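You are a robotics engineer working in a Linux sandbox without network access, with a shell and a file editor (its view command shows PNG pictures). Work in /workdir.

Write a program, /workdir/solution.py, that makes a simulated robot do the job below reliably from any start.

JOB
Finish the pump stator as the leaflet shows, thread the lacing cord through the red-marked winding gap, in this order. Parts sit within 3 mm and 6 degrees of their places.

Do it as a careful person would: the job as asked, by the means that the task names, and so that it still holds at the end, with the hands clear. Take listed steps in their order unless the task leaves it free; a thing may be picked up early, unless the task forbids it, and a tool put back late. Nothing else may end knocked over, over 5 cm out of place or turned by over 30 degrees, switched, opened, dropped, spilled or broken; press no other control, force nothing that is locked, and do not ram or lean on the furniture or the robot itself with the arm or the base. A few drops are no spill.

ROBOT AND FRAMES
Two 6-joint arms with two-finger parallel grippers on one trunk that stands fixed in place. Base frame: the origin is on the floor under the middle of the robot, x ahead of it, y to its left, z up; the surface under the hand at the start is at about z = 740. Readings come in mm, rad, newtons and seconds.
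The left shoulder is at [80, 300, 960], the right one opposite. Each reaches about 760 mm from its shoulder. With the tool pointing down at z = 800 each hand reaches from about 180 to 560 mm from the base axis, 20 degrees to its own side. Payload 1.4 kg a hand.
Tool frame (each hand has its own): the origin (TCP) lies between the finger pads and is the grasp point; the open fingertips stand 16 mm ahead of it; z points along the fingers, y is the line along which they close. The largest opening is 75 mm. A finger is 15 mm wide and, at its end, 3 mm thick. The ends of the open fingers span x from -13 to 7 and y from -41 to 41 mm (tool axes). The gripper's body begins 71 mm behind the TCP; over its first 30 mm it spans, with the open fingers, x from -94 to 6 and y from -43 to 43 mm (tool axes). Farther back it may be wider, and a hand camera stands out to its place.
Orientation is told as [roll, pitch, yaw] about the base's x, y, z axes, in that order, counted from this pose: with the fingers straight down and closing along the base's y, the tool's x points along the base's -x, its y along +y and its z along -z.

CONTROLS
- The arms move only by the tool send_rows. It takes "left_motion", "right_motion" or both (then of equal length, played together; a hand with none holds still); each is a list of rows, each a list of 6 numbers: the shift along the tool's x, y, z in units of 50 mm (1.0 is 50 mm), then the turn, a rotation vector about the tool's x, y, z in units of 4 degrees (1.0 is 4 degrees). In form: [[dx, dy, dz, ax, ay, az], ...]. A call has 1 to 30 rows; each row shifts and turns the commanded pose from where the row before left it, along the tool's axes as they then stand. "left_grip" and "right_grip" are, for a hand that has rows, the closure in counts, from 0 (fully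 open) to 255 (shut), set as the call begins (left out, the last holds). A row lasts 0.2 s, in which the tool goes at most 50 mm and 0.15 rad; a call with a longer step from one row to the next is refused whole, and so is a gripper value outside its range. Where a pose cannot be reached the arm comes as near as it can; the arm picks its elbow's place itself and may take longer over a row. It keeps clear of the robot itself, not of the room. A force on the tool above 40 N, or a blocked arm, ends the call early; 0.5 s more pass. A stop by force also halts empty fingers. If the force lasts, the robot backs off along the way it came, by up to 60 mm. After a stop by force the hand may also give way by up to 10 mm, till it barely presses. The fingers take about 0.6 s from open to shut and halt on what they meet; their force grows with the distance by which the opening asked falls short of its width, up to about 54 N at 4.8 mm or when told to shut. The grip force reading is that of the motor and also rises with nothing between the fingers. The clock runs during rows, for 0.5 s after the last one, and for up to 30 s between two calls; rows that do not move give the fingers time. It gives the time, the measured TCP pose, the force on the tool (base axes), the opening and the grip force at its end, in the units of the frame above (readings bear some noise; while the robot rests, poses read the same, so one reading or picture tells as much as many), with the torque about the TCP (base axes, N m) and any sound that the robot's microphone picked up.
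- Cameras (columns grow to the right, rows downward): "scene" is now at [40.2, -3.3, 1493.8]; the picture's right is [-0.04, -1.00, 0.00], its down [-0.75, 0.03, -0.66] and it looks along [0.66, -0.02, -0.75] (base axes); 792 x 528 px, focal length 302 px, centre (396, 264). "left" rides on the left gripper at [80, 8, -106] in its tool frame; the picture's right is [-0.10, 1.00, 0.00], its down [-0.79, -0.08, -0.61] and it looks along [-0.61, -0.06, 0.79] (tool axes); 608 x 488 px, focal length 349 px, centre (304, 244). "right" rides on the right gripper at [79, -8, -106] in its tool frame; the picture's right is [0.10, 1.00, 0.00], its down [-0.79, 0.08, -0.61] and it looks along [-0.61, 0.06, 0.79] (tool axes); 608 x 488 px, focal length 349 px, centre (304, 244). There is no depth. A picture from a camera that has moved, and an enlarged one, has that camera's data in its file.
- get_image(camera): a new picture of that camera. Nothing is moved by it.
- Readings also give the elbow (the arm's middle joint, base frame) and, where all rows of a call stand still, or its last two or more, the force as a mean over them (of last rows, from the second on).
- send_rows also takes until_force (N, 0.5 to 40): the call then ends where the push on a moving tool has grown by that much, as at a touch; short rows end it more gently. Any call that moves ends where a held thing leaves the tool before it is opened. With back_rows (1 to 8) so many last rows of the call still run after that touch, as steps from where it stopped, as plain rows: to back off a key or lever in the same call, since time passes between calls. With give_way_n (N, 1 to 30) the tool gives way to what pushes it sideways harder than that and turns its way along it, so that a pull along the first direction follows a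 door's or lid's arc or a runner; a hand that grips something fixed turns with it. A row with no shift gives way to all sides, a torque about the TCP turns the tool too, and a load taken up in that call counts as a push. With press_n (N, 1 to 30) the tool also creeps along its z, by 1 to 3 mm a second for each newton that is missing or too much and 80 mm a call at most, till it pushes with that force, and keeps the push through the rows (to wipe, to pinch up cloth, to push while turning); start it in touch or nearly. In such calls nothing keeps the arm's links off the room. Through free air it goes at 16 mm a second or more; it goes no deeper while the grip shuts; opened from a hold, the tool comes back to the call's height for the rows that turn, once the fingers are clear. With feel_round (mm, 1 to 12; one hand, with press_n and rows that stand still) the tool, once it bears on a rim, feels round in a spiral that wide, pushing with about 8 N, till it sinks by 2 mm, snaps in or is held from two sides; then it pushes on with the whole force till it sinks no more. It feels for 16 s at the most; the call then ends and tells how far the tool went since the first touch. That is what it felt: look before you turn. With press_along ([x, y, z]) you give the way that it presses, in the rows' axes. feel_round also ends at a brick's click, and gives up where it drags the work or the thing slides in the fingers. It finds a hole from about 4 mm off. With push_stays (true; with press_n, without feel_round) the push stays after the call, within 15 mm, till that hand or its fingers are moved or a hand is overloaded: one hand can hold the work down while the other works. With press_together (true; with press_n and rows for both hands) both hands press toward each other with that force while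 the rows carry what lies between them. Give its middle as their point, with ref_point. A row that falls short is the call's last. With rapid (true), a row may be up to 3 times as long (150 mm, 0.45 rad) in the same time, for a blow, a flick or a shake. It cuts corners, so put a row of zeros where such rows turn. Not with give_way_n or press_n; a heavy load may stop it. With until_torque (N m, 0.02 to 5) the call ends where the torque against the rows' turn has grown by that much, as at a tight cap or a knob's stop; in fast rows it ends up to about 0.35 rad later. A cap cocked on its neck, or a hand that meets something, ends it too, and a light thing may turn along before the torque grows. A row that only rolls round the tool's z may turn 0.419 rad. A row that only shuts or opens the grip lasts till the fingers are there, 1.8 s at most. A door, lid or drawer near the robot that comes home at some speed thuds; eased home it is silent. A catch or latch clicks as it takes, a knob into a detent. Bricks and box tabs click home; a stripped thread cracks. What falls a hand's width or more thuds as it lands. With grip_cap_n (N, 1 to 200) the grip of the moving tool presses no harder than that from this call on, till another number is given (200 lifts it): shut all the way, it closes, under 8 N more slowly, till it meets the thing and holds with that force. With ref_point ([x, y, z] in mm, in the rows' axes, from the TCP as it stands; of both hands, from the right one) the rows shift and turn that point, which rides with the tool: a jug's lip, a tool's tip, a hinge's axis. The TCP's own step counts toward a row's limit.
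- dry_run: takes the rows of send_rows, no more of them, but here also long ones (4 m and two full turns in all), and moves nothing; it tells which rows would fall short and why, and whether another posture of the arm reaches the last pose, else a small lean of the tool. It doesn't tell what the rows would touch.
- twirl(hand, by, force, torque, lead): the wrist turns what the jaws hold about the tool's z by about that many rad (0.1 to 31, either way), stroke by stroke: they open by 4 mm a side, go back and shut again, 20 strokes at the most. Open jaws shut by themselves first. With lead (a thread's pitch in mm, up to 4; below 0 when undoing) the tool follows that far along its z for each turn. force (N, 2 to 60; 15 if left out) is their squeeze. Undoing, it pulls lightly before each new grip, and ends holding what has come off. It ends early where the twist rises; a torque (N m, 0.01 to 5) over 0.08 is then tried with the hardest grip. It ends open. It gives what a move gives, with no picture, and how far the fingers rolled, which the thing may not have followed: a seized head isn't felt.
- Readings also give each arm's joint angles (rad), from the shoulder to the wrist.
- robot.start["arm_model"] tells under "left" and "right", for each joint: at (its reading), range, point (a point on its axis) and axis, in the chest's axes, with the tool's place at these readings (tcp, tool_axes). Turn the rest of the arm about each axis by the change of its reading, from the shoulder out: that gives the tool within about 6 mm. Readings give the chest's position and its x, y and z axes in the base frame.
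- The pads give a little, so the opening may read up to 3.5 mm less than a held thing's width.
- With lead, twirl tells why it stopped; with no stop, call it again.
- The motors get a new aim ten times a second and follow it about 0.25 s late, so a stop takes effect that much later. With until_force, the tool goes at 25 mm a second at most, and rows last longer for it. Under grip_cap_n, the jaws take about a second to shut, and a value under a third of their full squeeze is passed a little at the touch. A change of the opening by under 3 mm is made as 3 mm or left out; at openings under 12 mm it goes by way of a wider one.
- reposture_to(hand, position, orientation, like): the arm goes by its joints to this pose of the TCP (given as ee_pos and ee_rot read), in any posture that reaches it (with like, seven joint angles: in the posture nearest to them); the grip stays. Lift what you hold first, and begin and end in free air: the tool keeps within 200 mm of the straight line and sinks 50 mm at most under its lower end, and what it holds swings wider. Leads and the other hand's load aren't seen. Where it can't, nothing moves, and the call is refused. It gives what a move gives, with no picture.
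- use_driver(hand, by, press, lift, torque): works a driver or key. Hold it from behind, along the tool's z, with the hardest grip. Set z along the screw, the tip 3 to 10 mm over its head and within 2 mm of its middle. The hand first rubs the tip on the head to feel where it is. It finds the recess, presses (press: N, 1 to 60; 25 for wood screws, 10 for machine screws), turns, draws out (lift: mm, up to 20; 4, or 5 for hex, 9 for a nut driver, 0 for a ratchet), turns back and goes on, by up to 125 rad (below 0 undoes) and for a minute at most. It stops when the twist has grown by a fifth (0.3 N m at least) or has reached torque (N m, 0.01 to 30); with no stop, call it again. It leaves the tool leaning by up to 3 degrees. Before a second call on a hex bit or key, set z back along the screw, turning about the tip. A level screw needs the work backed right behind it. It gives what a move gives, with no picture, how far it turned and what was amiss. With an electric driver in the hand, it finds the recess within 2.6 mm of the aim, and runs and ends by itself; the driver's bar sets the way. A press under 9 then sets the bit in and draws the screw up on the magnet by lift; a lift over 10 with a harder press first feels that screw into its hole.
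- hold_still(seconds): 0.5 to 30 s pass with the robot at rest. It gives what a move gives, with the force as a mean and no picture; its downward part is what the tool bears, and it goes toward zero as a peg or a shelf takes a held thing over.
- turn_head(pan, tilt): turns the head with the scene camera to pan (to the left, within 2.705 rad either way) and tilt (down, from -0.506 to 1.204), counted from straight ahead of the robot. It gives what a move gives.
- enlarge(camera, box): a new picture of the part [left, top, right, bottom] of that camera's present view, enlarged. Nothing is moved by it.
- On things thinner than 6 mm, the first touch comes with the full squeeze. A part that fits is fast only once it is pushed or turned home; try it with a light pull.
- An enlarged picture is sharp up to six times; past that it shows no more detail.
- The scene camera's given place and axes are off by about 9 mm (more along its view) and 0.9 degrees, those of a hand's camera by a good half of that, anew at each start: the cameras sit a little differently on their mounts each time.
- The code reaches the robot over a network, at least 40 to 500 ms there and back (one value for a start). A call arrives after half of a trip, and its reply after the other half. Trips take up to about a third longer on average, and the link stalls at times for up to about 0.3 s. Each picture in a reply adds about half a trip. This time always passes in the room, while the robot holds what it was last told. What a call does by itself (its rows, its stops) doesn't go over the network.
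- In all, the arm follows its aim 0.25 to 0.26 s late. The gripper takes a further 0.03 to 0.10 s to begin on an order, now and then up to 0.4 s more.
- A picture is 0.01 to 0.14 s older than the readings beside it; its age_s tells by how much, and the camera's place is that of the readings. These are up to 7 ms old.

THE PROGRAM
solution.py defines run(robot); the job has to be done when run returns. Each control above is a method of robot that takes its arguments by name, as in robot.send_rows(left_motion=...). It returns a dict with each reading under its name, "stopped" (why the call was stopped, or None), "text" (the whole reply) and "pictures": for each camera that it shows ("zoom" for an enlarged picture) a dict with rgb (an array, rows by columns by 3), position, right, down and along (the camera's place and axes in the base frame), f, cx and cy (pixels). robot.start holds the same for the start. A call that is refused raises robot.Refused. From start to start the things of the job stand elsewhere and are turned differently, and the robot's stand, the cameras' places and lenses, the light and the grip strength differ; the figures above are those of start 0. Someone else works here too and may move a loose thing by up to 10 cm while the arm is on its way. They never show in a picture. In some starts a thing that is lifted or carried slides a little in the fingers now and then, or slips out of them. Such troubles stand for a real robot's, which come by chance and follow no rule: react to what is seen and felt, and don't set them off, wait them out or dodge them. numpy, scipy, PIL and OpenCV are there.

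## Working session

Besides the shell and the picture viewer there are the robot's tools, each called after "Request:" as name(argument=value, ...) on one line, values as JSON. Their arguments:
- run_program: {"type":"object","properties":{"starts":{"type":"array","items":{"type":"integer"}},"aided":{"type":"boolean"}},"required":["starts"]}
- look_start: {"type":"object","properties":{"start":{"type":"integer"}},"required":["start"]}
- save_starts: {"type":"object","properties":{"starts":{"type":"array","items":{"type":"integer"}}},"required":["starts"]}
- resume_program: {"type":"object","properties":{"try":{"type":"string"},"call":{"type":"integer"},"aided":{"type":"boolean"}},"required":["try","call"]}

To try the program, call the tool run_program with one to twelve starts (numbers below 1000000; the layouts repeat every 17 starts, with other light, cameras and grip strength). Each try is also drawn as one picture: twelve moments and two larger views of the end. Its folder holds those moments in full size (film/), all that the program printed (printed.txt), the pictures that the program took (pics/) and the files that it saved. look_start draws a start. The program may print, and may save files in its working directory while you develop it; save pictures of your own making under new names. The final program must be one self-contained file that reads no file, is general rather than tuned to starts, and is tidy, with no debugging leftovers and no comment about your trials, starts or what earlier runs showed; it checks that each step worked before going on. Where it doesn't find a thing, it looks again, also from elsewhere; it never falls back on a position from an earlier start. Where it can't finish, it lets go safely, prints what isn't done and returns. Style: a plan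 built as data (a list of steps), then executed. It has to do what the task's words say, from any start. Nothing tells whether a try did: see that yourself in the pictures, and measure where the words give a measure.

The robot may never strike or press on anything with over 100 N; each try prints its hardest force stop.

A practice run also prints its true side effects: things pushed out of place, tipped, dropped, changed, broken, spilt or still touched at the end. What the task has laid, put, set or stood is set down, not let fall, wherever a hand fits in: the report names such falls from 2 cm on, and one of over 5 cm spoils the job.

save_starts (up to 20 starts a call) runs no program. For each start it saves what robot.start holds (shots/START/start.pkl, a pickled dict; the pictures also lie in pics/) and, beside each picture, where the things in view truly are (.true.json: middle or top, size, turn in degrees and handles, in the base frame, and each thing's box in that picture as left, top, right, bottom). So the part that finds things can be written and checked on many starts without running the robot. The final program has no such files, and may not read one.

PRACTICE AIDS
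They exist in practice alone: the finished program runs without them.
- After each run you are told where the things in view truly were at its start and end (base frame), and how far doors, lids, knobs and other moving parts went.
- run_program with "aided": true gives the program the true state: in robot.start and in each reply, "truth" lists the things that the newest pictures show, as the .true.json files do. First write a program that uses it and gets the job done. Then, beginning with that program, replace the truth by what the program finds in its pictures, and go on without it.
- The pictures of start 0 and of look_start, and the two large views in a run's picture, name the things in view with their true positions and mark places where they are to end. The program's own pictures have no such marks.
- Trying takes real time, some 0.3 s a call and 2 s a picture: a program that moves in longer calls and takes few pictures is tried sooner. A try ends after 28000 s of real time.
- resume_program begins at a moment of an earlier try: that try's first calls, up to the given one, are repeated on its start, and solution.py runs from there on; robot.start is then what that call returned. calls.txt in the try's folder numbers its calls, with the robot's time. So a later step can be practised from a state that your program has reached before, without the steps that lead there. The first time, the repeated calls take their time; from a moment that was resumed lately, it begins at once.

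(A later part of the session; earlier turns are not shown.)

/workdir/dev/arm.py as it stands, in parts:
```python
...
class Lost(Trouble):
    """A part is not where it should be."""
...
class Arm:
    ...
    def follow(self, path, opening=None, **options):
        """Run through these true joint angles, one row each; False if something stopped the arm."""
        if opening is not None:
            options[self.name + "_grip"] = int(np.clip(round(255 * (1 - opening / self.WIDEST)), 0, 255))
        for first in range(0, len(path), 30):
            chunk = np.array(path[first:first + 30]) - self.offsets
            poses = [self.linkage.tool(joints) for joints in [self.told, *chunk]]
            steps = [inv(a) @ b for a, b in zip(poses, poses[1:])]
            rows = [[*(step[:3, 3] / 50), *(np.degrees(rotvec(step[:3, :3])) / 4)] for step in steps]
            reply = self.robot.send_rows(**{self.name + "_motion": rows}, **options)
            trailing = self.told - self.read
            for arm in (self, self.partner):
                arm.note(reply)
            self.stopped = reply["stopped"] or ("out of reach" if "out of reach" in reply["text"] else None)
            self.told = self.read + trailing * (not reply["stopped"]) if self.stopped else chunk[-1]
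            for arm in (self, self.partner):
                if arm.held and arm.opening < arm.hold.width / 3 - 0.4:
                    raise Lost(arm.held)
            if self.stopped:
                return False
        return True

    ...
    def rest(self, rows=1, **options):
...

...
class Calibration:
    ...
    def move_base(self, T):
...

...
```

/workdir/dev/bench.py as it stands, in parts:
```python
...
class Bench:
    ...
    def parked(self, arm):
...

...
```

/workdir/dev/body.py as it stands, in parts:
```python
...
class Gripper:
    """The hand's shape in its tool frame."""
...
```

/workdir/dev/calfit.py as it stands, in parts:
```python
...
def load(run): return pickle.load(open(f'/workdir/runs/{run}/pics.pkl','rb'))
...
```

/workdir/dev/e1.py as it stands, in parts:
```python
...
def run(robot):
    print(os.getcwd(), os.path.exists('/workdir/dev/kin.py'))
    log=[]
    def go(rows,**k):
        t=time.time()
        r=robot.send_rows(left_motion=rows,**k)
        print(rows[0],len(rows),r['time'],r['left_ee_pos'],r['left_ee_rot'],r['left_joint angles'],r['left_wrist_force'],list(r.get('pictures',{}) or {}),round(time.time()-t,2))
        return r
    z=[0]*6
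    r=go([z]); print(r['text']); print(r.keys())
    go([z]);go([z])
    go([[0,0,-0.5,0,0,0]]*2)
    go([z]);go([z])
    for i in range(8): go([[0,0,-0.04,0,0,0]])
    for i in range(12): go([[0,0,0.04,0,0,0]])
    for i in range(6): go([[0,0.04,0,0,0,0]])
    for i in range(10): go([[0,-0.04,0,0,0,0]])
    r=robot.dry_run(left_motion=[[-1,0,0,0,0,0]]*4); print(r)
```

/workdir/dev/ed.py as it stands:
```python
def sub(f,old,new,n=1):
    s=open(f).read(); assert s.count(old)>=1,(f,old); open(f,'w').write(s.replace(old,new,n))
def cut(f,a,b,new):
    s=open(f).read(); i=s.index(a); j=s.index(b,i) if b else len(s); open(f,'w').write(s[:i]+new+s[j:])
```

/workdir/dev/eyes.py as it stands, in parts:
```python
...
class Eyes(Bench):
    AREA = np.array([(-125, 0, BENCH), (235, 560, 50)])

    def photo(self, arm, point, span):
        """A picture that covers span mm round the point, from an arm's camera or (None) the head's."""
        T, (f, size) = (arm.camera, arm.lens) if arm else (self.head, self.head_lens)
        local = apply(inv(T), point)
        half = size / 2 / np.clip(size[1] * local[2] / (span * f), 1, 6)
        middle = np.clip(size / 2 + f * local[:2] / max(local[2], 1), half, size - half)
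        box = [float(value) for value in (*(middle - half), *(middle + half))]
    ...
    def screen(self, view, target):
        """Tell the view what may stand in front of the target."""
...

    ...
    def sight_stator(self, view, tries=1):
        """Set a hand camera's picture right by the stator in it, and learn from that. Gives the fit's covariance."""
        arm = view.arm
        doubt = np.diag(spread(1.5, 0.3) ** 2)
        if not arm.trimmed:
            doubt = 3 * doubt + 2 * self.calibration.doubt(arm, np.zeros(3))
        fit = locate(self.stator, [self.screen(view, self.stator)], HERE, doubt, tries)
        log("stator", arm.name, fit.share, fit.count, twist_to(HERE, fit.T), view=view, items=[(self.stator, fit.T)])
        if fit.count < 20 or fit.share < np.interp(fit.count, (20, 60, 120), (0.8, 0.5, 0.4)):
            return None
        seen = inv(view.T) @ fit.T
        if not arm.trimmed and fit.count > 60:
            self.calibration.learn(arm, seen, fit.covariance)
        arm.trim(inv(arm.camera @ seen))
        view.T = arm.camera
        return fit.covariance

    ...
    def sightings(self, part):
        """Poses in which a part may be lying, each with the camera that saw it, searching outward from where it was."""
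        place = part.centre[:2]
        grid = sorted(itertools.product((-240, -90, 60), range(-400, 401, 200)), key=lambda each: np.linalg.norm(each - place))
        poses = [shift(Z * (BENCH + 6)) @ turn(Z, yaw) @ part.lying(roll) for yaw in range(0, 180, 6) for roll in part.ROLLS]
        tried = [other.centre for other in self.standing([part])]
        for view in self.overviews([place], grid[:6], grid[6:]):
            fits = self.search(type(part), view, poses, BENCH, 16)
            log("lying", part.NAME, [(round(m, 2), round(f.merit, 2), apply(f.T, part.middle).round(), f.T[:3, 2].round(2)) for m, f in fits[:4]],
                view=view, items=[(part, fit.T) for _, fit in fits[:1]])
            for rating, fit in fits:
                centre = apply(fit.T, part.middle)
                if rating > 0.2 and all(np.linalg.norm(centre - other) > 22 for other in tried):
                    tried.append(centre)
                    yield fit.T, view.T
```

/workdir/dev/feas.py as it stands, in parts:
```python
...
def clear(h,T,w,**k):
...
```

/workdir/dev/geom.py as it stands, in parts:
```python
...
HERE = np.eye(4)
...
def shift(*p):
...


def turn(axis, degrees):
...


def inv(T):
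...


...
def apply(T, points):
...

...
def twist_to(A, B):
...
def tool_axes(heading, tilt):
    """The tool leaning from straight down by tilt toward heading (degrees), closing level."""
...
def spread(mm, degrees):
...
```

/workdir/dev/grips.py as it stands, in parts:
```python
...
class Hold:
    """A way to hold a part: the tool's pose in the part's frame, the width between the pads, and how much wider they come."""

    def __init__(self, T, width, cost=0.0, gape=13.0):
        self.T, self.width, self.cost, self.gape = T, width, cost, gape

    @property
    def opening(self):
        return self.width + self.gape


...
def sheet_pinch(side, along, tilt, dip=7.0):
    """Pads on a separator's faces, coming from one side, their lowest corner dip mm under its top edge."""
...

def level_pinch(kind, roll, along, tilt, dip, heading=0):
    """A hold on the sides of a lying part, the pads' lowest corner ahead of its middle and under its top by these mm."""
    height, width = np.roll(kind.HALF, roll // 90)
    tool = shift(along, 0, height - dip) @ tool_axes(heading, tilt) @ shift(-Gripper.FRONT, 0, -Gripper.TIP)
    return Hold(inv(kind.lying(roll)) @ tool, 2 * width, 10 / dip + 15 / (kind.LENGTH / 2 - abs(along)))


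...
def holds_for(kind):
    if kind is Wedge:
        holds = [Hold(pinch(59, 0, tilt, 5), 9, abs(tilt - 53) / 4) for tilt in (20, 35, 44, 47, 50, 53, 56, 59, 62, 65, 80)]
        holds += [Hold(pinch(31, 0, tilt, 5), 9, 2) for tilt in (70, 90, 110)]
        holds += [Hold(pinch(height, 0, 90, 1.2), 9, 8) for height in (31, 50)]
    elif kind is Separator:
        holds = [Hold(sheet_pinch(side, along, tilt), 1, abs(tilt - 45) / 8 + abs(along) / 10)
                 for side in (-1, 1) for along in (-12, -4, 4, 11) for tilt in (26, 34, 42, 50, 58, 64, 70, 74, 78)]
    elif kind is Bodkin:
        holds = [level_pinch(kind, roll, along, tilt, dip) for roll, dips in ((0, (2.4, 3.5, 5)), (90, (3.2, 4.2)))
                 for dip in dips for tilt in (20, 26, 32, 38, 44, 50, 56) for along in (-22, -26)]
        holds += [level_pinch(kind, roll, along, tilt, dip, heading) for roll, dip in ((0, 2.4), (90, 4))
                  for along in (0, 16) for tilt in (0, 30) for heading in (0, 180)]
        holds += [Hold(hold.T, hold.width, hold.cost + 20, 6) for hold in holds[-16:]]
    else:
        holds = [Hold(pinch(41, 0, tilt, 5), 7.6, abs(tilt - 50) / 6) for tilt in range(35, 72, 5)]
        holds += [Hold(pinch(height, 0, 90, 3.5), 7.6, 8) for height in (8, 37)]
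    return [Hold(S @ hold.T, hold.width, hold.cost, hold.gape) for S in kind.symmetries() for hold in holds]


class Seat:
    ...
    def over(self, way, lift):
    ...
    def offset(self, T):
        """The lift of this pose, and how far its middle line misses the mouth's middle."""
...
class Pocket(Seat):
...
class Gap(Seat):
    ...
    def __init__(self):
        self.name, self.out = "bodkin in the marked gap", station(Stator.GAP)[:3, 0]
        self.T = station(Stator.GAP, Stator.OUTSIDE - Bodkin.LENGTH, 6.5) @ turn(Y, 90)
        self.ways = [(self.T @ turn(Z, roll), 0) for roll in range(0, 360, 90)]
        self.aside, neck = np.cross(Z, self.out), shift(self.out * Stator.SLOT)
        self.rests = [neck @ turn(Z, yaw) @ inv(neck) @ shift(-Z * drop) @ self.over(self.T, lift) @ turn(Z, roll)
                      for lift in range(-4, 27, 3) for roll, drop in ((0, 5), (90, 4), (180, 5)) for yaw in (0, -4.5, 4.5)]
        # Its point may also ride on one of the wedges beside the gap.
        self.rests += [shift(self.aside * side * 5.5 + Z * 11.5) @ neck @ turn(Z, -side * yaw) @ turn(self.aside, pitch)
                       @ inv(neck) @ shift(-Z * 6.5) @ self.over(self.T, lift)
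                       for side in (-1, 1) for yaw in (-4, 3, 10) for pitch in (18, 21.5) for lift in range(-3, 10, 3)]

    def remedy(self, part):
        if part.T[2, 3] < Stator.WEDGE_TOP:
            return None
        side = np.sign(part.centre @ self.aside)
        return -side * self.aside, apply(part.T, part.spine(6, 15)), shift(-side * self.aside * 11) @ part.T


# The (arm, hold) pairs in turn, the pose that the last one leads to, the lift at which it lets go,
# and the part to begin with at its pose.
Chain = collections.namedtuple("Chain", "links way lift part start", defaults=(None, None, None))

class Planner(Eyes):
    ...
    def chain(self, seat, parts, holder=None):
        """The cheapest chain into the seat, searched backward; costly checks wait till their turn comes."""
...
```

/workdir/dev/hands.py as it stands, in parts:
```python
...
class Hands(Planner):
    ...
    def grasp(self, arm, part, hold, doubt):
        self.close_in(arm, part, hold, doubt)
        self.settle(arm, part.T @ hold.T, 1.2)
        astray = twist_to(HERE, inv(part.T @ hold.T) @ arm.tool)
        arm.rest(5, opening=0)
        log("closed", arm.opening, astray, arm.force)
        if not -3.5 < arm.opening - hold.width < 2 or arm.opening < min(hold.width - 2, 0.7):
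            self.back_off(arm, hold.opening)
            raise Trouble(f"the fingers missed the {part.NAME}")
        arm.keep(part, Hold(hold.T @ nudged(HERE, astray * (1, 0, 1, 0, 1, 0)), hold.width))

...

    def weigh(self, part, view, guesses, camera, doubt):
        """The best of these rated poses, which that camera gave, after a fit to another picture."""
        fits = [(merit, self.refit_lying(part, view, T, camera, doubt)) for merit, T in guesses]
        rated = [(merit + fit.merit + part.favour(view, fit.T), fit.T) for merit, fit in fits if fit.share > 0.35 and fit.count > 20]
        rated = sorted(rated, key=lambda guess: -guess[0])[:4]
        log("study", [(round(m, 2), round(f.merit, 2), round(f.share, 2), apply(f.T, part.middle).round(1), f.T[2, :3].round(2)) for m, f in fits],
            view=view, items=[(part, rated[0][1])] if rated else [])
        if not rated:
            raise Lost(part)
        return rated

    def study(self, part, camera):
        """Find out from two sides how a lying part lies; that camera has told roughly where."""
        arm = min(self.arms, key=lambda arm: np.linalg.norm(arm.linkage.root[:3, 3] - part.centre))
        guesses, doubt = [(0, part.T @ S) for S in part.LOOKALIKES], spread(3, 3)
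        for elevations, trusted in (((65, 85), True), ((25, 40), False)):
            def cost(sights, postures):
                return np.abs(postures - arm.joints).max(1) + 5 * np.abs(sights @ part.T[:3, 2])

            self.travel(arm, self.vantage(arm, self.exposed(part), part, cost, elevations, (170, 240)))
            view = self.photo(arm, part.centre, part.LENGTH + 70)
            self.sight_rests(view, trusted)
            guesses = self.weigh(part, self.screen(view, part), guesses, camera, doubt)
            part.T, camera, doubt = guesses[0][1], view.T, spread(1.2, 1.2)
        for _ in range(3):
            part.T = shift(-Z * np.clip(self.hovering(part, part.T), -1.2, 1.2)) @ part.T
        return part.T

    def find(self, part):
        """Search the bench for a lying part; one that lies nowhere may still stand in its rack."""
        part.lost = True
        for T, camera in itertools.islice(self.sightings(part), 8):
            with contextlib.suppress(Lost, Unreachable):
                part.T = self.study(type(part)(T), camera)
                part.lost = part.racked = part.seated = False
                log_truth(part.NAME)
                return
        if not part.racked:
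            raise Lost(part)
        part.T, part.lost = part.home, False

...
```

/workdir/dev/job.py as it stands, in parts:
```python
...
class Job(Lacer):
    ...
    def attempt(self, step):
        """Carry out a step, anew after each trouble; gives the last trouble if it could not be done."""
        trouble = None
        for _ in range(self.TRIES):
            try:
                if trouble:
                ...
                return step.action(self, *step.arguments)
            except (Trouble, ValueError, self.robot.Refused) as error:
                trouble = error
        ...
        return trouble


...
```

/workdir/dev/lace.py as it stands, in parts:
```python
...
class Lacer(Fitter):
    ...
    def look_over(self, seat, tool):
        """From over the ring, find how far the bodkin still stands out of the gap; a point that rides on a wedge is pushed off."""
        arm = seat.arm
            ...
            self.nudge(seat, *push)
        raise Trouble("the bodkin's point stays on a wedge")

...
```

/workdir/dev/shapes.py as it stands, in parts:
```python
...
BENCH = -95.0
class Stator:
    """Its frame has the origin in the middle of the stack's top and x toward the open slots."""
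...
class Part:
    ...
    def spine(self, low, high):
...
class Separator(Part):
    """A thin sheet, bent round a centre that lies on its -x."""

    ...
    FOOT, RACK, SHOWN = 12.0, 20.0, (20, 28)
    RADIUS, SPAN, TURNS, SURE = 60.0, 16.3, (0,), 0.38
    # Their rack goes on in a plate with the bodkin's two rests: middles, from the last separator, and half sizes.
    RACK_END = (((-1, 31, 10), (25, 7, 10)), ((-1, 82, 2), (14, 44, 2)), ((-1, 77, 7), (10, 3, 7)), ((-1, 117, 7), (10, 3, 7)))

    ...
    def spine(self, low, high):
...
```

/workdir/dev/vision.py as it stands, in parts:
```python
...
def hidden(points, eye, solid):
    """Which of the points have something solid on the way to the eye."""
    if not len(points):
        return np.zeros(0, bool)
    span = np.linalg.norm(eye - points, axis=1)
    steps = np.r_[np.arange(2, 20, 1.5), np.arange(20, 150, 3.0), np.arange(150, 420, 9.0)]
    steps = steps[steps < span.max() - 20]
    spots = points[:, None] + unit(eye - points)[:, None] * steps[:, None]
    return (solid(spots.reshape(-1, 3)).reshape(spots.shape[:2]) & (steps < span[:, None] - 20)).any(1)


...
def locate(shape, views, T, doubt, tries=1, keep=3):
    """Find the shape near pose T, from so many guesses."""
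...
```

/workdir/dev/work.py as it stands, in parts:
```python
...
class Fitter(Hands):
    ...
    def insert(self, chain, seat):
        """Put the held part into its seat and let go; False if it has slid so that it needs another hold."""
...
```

```bash
cd /workdir/dev; cat > /tmp/e.py <<'EOF'
import sys; sys.path.insert(0,'/workdir/dev')
from ed import sub,cut
D='/workdir/dev/'
sub(D+'vision.py','''    if not len(points):
        return np.zeros(0, bool)
    span = np.linalg.norm(eye - points, axis=1)
    steps = np.r_[np.arange(2, 20, 1.5), np.arange(20, 150, 3.0), np.arange(150, 420, 9.0)]
    steps = steps[steps < span.max() - 20]
''','''    span = np.linalg.norm(eye - points, axis=1)
    steps = np.r_[np.arange(2, 20, 1.5), np.arange(20, 150, 3.0), np.arange(150, 420, 9.0)]
    steps = steps[steps < span.max(initial=0) - 20]
    if not len(steps):
        return np.zeros(len(points), bool)
''')
sub(D+'job.py','except (Trouble, ValueError, self.robot.Refused) as error:','except (Trouble, ArithmeticError, LookupError, ValueError, self.robot.Refused) as error:')
sub(D+'eyes.py','''HERE, doubt, tries)
        log("stator"''','''HERE, doubt, tries)
        if fit.share < 0.42:
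            other = locate(self.stator, [view], HERE, doubt + np.diag(spread(5, 0.6) ** 2), 12)
            log("  stator wide", fit.share, fit.count, "->", other.share, other.count, twist_to(HERE, other.T))
            fit = other if other.share > 0.52 and other.count > 80 else fit
        log("stator"''')
sub(D+'eyes.py','AREA = np.array([(-125, 0, BENCH), (235, 560, 50)])','AREA = np.array([(-85, -60, BENCH), (275, 500, 50)])')
sub(D+'eyes.py','''                if rating > 0.2 and all(np.linalg.norm(centre - other) > 22 for other in tried):''','''                tethered = np.linalg.norm(centre - Stator.KNOT) < part.CORD + part.LENGTH
                if rating > 0.2 and tethered and all(np.linalg.norm(centre - other) > 22 for other in tried):''')
sub(D+'arm.py','''                if arm.held and arm.opening < arm.hold.width / 3 - 0.4:
                    raise Lost(arm.held)''','''                slipped = f"({arm.name} hand): the held thing left" in (self.stopped or "")
                if arm.held and (slipped or arm.opening < arm.hold.width / 3 - 0.4):
                    arm.held.T = arm.tool @ arm.in_hand
                    raise Lost(arm.held)''')
sub(D+'hands.py','''    def weigh(self, part, view, guesses, camera, doubt):
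        """The best of these rated poses, which that camera gave, after a fit to another picture."""''','''    def weigh(self, part, view, guesses, camera, doubt, demand):
        """The best of these rated poses, which that camera gave, after a fit to another picture that meets the demand."""''')
sub(D+'hands.py','if fit.share > 0.35 and fit.count > 20]','if fit.share > demand and fit.count > 20]')
sub(D+'hands.py','''    def study(self, part, camera):
        """Find out from two sides how a lying part lies; that camera has told roughly where."""''','''    def study(self, part, camera, strayed):
        """Find out from two sides how a lying part lies; that camera has told roughly where. One that has strayed must show clearly."""''')
sub(D+'hands.py','self.screen(view, part), guesses, camera, doubt)','self.screen(view, part), guesses, camera, doubt, 0.58 if strayed and trusted else 0.35)')
sub(D+'hands.py','part.T = self.study(type(part)(T), camera)','part.T = self.study(type(part)(T), camera, np.hypot(*(apply(T, part.middle) - part.centre)[:2]) > 60)')
sub(D+'hands.py','''        arm.rest(5, opening=0)
        log("closed", arm.opening, astray''','''        arm.rest(5 if hold.force > 8 else 14, opening=0, grip_cap_n=hold.force)
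        log("closed", arm.opening, astray''')
sub(D+'grips.py','''    """A way to hold a part: the tool's pose in the part's frame, the width between the pads, and how much wider they come."""

    def __init__(self, T, width, cost=0.0, gape=13.0):
        self.T, self.width, self.cost, self.gape = T, width, cost, gape''','''    """A way to hold a part: the tool's pose in the part's frame, the width between the pads, how much wider they come, their force."""

    def __init__(self, T, width, cost=0.0, gape=13.0, force=200):
        self.T, self.width, self.cost, self.gape, self.force = T, width, cost, gape, force''')
sub(D+'grips.py','hold.cost, hold.gape) for S in','hold.cost, hold.gape, hold.force) for S in')
sub(D+'grips.py','''def level_pinch(''','''def rim_pinch(roll, along, tilt, heading):
    """A light hold on the curved rims of a lying separator, along which its bend keeps it stiff."""
    lying = Separator.lying(roll)
    floor = apply(lying, Separator(HERE).spots)[:, 2].min()
    tool = turn(Z, heading) @ shift(along, 0, floor + 0.4) @ tool_axes(0, tilt) @ shift(-Gripper.FRONT, 0, -Gripper.TIP)
    return Hold(inv(lying) @ tool, Separator.LENGTH, 30, force=3)


def level_pinch(''')
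sub(D+'grips.py','''for tilt in (26, 34, 42, 50, 58, 64, 70, 74, 78)]
''','''for tilt in (26, 34, 42, 50, 58, 64, 70, 74, 78)]
        holds += [rim_pinch(roll, along, tilt, heading) for heading in (-90, 90)
                  for roll, along, tilt in ((0, 0, 0), (0, 2, 15), (0, 3, 30), (180, 6, 0), (180, 9, 15), (180, 12, 30))]
''')
cut(D+'grips.py','''        self.aside, neck = np.cross''','''        # Its point may also ride''','''        self.aside, neck, waist = np.cross(Z, self.out), shift(self.out * Stator.SLOT), shift(self.out * 47.5)
        self.rests = [waist @ turn(Z, yaw) @ inv(waist) @ shift(-Z * drop) @ self.over(self.T, lift) @ turn(Z, roll)
                      for lift in range(-7, 27, 3) for roll, drop in ((0, 5), (90, 4), (180, 5))
                      for yaw in (0, -4.5, 4.5, -10, 10, -17, 17, -24, 24) if abs(yaw) < 12 or lift < 9]
''')
cut(D+'grips.py','''        if part.T[2, 3] < Stator.WEDGE_TOP:
            return None''','''

# The (arm, hold)''','''        aside = apply(part.T, Z * 8) @ self.aside
        if part.T[2, 3] > Stator.WEDGE_TOP:
            aside = 11 * np.sign(part.centre @ self.aside)
        elif abs(aside) < 6 or self.offset(part.T)[0] > 10:
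            return None
        return -np.sign(aside) * self.aside, apply(part.T, part.spine(6, 15)), shift(-aside * self.aside) @ part.T
''')
sub(D+'lace.py','a point that rides on a wedge is pushed off.','a point that is off its line is pushed back.')
sub(D+'lace.py',"the bodkin's point stays on a wedge","the bodkin's point stays off the gap's line")
EOF
./py /tmp/e.py; sed -n '/^def tool_axes/,/^def /p' geom.py body.py | head -8; sed -n 1,45p bench.py
```

```text
def tool_axes(heading, tilt):
    """The tool leaning from straight down by tilt toward heading (degrees), closing level."""
    return turn(Z, heading) @ turn(Y, -tilt) @ pose(POINTING_DOWN)


def headed(way):
from arm import *

# ---------------------------------------------------------------- the bench: what stands where, and ways round it


class Bench:
    """Everything is told in the stator's frame."""

    WALL = 125.0
    PARKED = np.radians([35, 5, 88, 87, 0, 0])
    DETOURS = ((50, 0), (25, 50), (110, 20), (70, 110), (190, 50), (0, 70), (150, 160))

    def __init__(self, robot):
        self.robot = robot
        self.arms = [Arm(robot, "left"), Arm(robot, "right")]
        self.arms[0].partner, self.arms[1].partner = self.arms[::-1]
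        self.calibration = Calibration(self.arms)
        self.stator = Stator()
        self.parts, self.racks = [], {}
        self.chance = np.random.default_rng(0)

    def parked(self, arm):
        return self.PARKED * (arm.gripper.side, 1, 1, 1, 1, 1)

    @property
    def boxes(self):
        """The middles and half sizes of the boxes that make up the racks."""
        return [box for rack in self.racks.values() for box in rack]

    @property
    def holder(self):
        return next((arm for arm in self.arms if arm.held), None)

    def standing(self, without=()):
        away = [*without, *(arm.held for arm in self.arms)]
        return [part for part in self.parts if part not in away and not part.lost]

    def gap(self, balls, without=()):
        """From these balls to the nearest thing on the bench, as far as that is under 30 mm."""
        points, radii = balls[:, :3], balls[:, 3]
        gap = min(30, (np.minimum(points[:, 2] - BENCH, self.WALL - points[:, 0]) - radii).min())
        things = [(self.stator.distance, HERE, np.zeros(3), (97, 97, 95))] if self.stator not in without else []
        things += [(part.distance, part.T, part.middle, part.half + 2) for part in self.standing(without)]
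        things += [(None, HERE, *box) for box in self.boxes]
        for measure, T, middle, half in things:
```

```bash
cd /workdir/dev; cat > /tmp/a.py <<'EOF'
import json,glob,numpy as np,devlog
for s in range(17):
    S=np.array(devlog.LAY[devlog.SOF[s]])-5; seen={}
    for f in glob.glob(f'/workdir/shots/{s}/**/*.true.json',recursive=True):
        d=json.load(open(f)); d=d if isinstance(d,list) else d.get('things',d)
        for t in d:
            n=t.get('name') or t.get('thing')
            if not any(k in n for k in('wedge','separator','sleeve','bodkin','cord','gap')): seen[n]=t
    print(s,'; '.join(f"{n[-12:]} {(np.array((t.get('middle') or t.get('top'))[:2])-S).round()} {np.round(t.get('size',0))} {t.get('turn',t.get('turned',''))}" for n,t in seen.items() if 'patch' not in n and 'plug' not in n))
EOF
./py /tmp/a.py 2>&1 | cut -c1-200; ls /workdir/shots/0 /workdir/shots/0/*/ | head
```

```text
0 
1 
2 
3 
4 
5 
6 
Traceback (most recent call last):
  File "/tmp/a.py", line 9, in <module>
    print(s,'; '.join(f"{n[-12:]} {(np.array((t.get('middle') or t.get('top'))[:2])-S).round()} {np.round(t.get('size',0))} {t.get('turn',t.get('turned',''))}" for n,t in seen.items() if 'patch' not i
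            ~~~~~~~~~^^^^^^^^^^^^^^^^^^^^^^^^^^^^^^^^^^^^^^^^^^^^^^^^^^^^^^^^^^^^^^^^^^^^^^^^^^^^^^^^^^^^^^^^^^^^^^^^^^^^^^^^^^^^^^^^^^^^^^^^^^^^^^^^^^^^^^^^^^^^^^^^^^^^^^^^^^^^^^^^^^^^^^^^^^^^^^^^^^^
  File "/tmp/a.py", line 9, in <genexpr>
    print(s,'; '.join(f"{n[-12:]} {(np.array((t.get('middle') or t.get('top'))[:2])-S).round()} {np.round(t.get('size',0))} {t.get('turn',t.get('turned',''))}" for n,t in seen.items() if 'patch' not i
                                             ~~~~~~~~~~~~~~~~~~~~~~~~~~~~~~~~~^^^^
TypeError: 'NoneType' object is not subscriptable
/workdir/shots/0:
pics
start.pkl

/workdir/shots/0/pics/:
000_left.json
000_left.png
000_left.true.json
000_right.json
000_right.png
```

```bash
cd /workdir/dev; cat > /tmp/e.py <<'EOF'
import sys; sys.path.insert(0,'/workdir/dev')
from ed import sub,cut
D='/workdir/dev/'
sub(D+'grips.py','((0, 0, 0), (0, 2, 15), (0, 3, 30), (180, 6, 0), (180, 9, 15), (180, 12, 30))','((0, 0, 0), (0, -4, 22), (0, -4, 42), (180, 6, 0), (180, -15, 22), (180, -15, 42))')
sub(D+'bench.py','''        gap = min(30, (np.minimum(points[:, 2] - BENCH, self.WALL - points[:, 0]) - radii).min())''','''        from_leaflet = np.maximum(self.LEAFLET[0] - points[:, 0], self.LEAFLET[1] - points[:, 1])
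        gap = min(30, (np.minimum(points[:, 2] - BENCH, from_leaflet) - radii).min())''')
sub(D+'bench.py','''    WALL = 125.0
''','''    LEAFLET = (125.0, -300.0)
''')
sub(D+'bench.py','''"""Everything is told in the stator's frame."""''','''"""Everything is told in the stator's frame. The room behind and to the left of the corner LEAFLET is kept clear."""''')
sub(D+'shapes.py','''    RADIUS, SPAN, TURNS, SURE = 60.0, 16.3, (0,), 0.38
''','''    RADIUS, SPAN, TURNS, ROLLS, SURE = 60.0, 16.3, (0,), (0, 180), 0.38
    LOOKALIKES = [shift(Z * 14) @ turn(X, spin) @ turn(Z, roll) @ shift(-Z * 14) for spin in (0, 90) for roll in (0, 180)]
''')
EOF
./py /tmp/e.py; grep -n WALL *.py | grep -v "^old\|^e[0-9]"; cat > fake.py <<'EOF'
"""an offline Job for a layout, with nominal parts"""
import pickle,builtins,devlog,time
devlog.STATE['offline']=True
from job import *
class R:
    Refused=KeyError
def fake(s,quiet=True):
    if quiet: builtins.log=lambda *a,**k: LOG.append(a)
    r=R(); r.start=pickle.load(open(f'/workdir/shots/{s}/start.pkl','rb')); job=Job(r)
    S=np.array(devlog.LAY[devlog.SOF[s]])-5
    job.calibration.move_base(inv(shift(S[0],S[1],835)))
    P=lambda k,x,y:k(shift(x,y,BENCH+k.FOOT),True)
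    job.parts=[P(BlueSleeve,-70,-390),P(YellowSleeve,-70,-464),P(RedSleeve,-70,-427),*[P(Separator,-70,y) for y in(-245,-293,-341)],*[P(Wedge,-49,140+36*k) for k in range(6)]]
    job.racks={f:[(np.r_[p.T[:2,3],BENCH+p.RACK/2],np.array([25,28,p.RACK/2])) for p in job.parts if isinstance(p,f)] for f in(Wedge,Separator,Sleeve)}
    job.racks[Separator]+=[(np.array([-70,-245,BENCH])+m,np.array(h)) for m,h in Separator.RACK_END]
    for a in job.arms: a.read=job.parked(a); a.told=a.read.copy()
    return job
LOG=[]
EOF
cat > /tmp/a.py <<'EOF'
from fake import *
import grips,sys
for dip in (7.,10.):
    grips.sheet_pinch.__defaults__=(dip,); holds_for.cache_clear()
    for s in (0,1,2,3,6,7,10,11):
        job=fake(s); job.stator.wedged|=set(Stator.OPEN_SLOTS); out=[]; t=time.time()
        for a in Stator.POCKETS:
            seat=Pocket(a); c=job.chain(seat,[p for p in job.parts if isinstance(p,Separator) and not p.seated])
            out.append(f"{LOG[-1][1]:.0f} {[(n[0],i) for n,i in LOG[-1][2]]} {c.lift}" if c else None)
            if c: c.part.T=seat.T; c.part.seated=True
        print(dip,s,out,round(time.time()-t))
EOF
./py /tmp/a.py
```

```text
7.0 0 ["53 [('r', 30), ('l', 69)] 0.0", "56 [('r', 65), ('l', 104), ('r', 32)] 0.0", "6 [('r', 30)] 0.0"] 12
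7.0 1 ["18 [('l', 68)] 0.0", "6 [('r', 30)] 0.0", "2 [('r', 20)] 0.0"] 3
7.0 2 ["18 [('l', 68)] 0.0", "5 [('r', 29)] 0.0", "3 [('r', 28)] 0.0"] 4
7.0 3 ["53 [('r', 30), ('l', 69)] 0.0", "55 [('r', 56), ('l', 95), ('r', 31)] 0.0", "3 [('r', 29)] 0.0"] 10
7.0 6 ["15 [('l', 56)] 9.0", "10 [('r', 30)] 0.0", "3 [('r', 20)] 0.0"] 4
7.0 7 ["2 [('l', 55)] 0.0", "7 [('r', 30)] 0.0", "1 [('r', 12)] 0.0"] 2
7.0 10 ["25 [('l', 68)] 0.0", "5 [('r', 29)] 0.0", "5 [('r', 28)] 0.0"] 4
7.0 11 ["58 [('r', 30), ('l', 69)] 0.0", "12 [('r', 30)] 0.0", "7 [('r', 28)] 0.0"] 7
10.0 0 ["58 [('r', 30), ('l', 69)] 0.0", "57 [('r', 20), ('l', 113), ('r', 32)] 0.0", "11 [('r', 3)] 0.0"] 19
10.0 1 ["22 [('l', 67)] 0.0", "36 [('l', 67), ('r', 32)] 0.0", "2 [('r', 20)] 0.0"] 11
10.0 2 ["23 [('l', 67)] 0.0", "14 [('r', 29)] 0.0", "3 [('r', 28)] 0.0"] 6
10.0 3 ["58 [('r', 30), ('l', 69)] 0.0", "56 [('r', 47), ('l', 114), ('r', 23)] 0.0", "6 [('r', 11)] 0.0"] 17
10.0 6 ["22 [('l', 67)] 0.0", "36 [('l', 67), ('r', 32)] 0.0", "2 [('r', 20)] 0.0"] 11
10.0 7 ["3 [('l', 55)] 0.0", "36 [('l', 67), ('r', 32)] 0.0", "2 [('r', 20)] 0.0"] 10
10.0 10 ["53 [('r', 30), ('l', 68)] 0.0", "13 [('r', 29)] 0.0", "5 [('r', 28)] 0.0"] 9
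10.0 11 ["62 [('r', 30), ('l', 69)] 0.0", "55 [('r', 47), ('l', 113), ('r', 31)] 0.0", "5 [('r', 28)] 0.0"] 14
```

```bash
cd /workdir/dev; ls; wc -l *.py; ./py build.py /tmp/sol.py | grep -v ^unused; wc /tmp/sol.py; du -sh /workdir /workdir/*
```

```text
__pycache__
arm.py
ba.py
bak
bench.py
body.py
build.py
calfit.py
calmodel.py
dbg.py
devlog.py
drive.json
drive.py
e1.py
e10.py
e11.py
e12.py
e2.py
e3.py
e4.py
e5.py
e6.py
e7.py
e8.py
e9.py
ed.py
eyes.py
fake.py
feas.py
feas2.py
fing.py
geom.py
grips.py
hands.py
header.txt
job.py
kin.py
lace.py
off.py
old_grips.py
old_work.py
ov.py
py
reach.py
resid.py
shapes.py
sheet.py
vision.py
work.py
xl.py
   223 arm.py
    41 ba.py
   137 bench.py
   115 body.py
    30 build.py
    19 calfit.py
    43 calmodel.py
    14 dbg.py
    91 devlog.py
    29 drive.py
    19 e1.py
    11 e10.py
    37 e11.py
    13 e12.py
    23 e2.py
    23 e3.py
    26 e4.py
    35 e5.py
    37 e6.py
    29 e7.py
    57 e8.py
    41 e9.py
     4 ed.py
   238 eyes.py
    18 fake.py
    35 feas.py
    26 feas2.py
    28 fing.py
   114 geom.py
   326 grips.py
   320 hands.py
   101 job.py
    40 kin.py
   151 lace.py
    29 off.py
    38 old_grips.py
    74 old_work.py
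     4 ov.py
    37 reach.py
    29 resid.py
   306 shapes.py
    17 sheet.py
   299 vision.py
   247 work.py
    56 xl.py
  3630 total
never used: []
self.? : []
long lines: [] lines 2525
  2525  15994 127998 /tmp/sol.py
182M	/workdir
```

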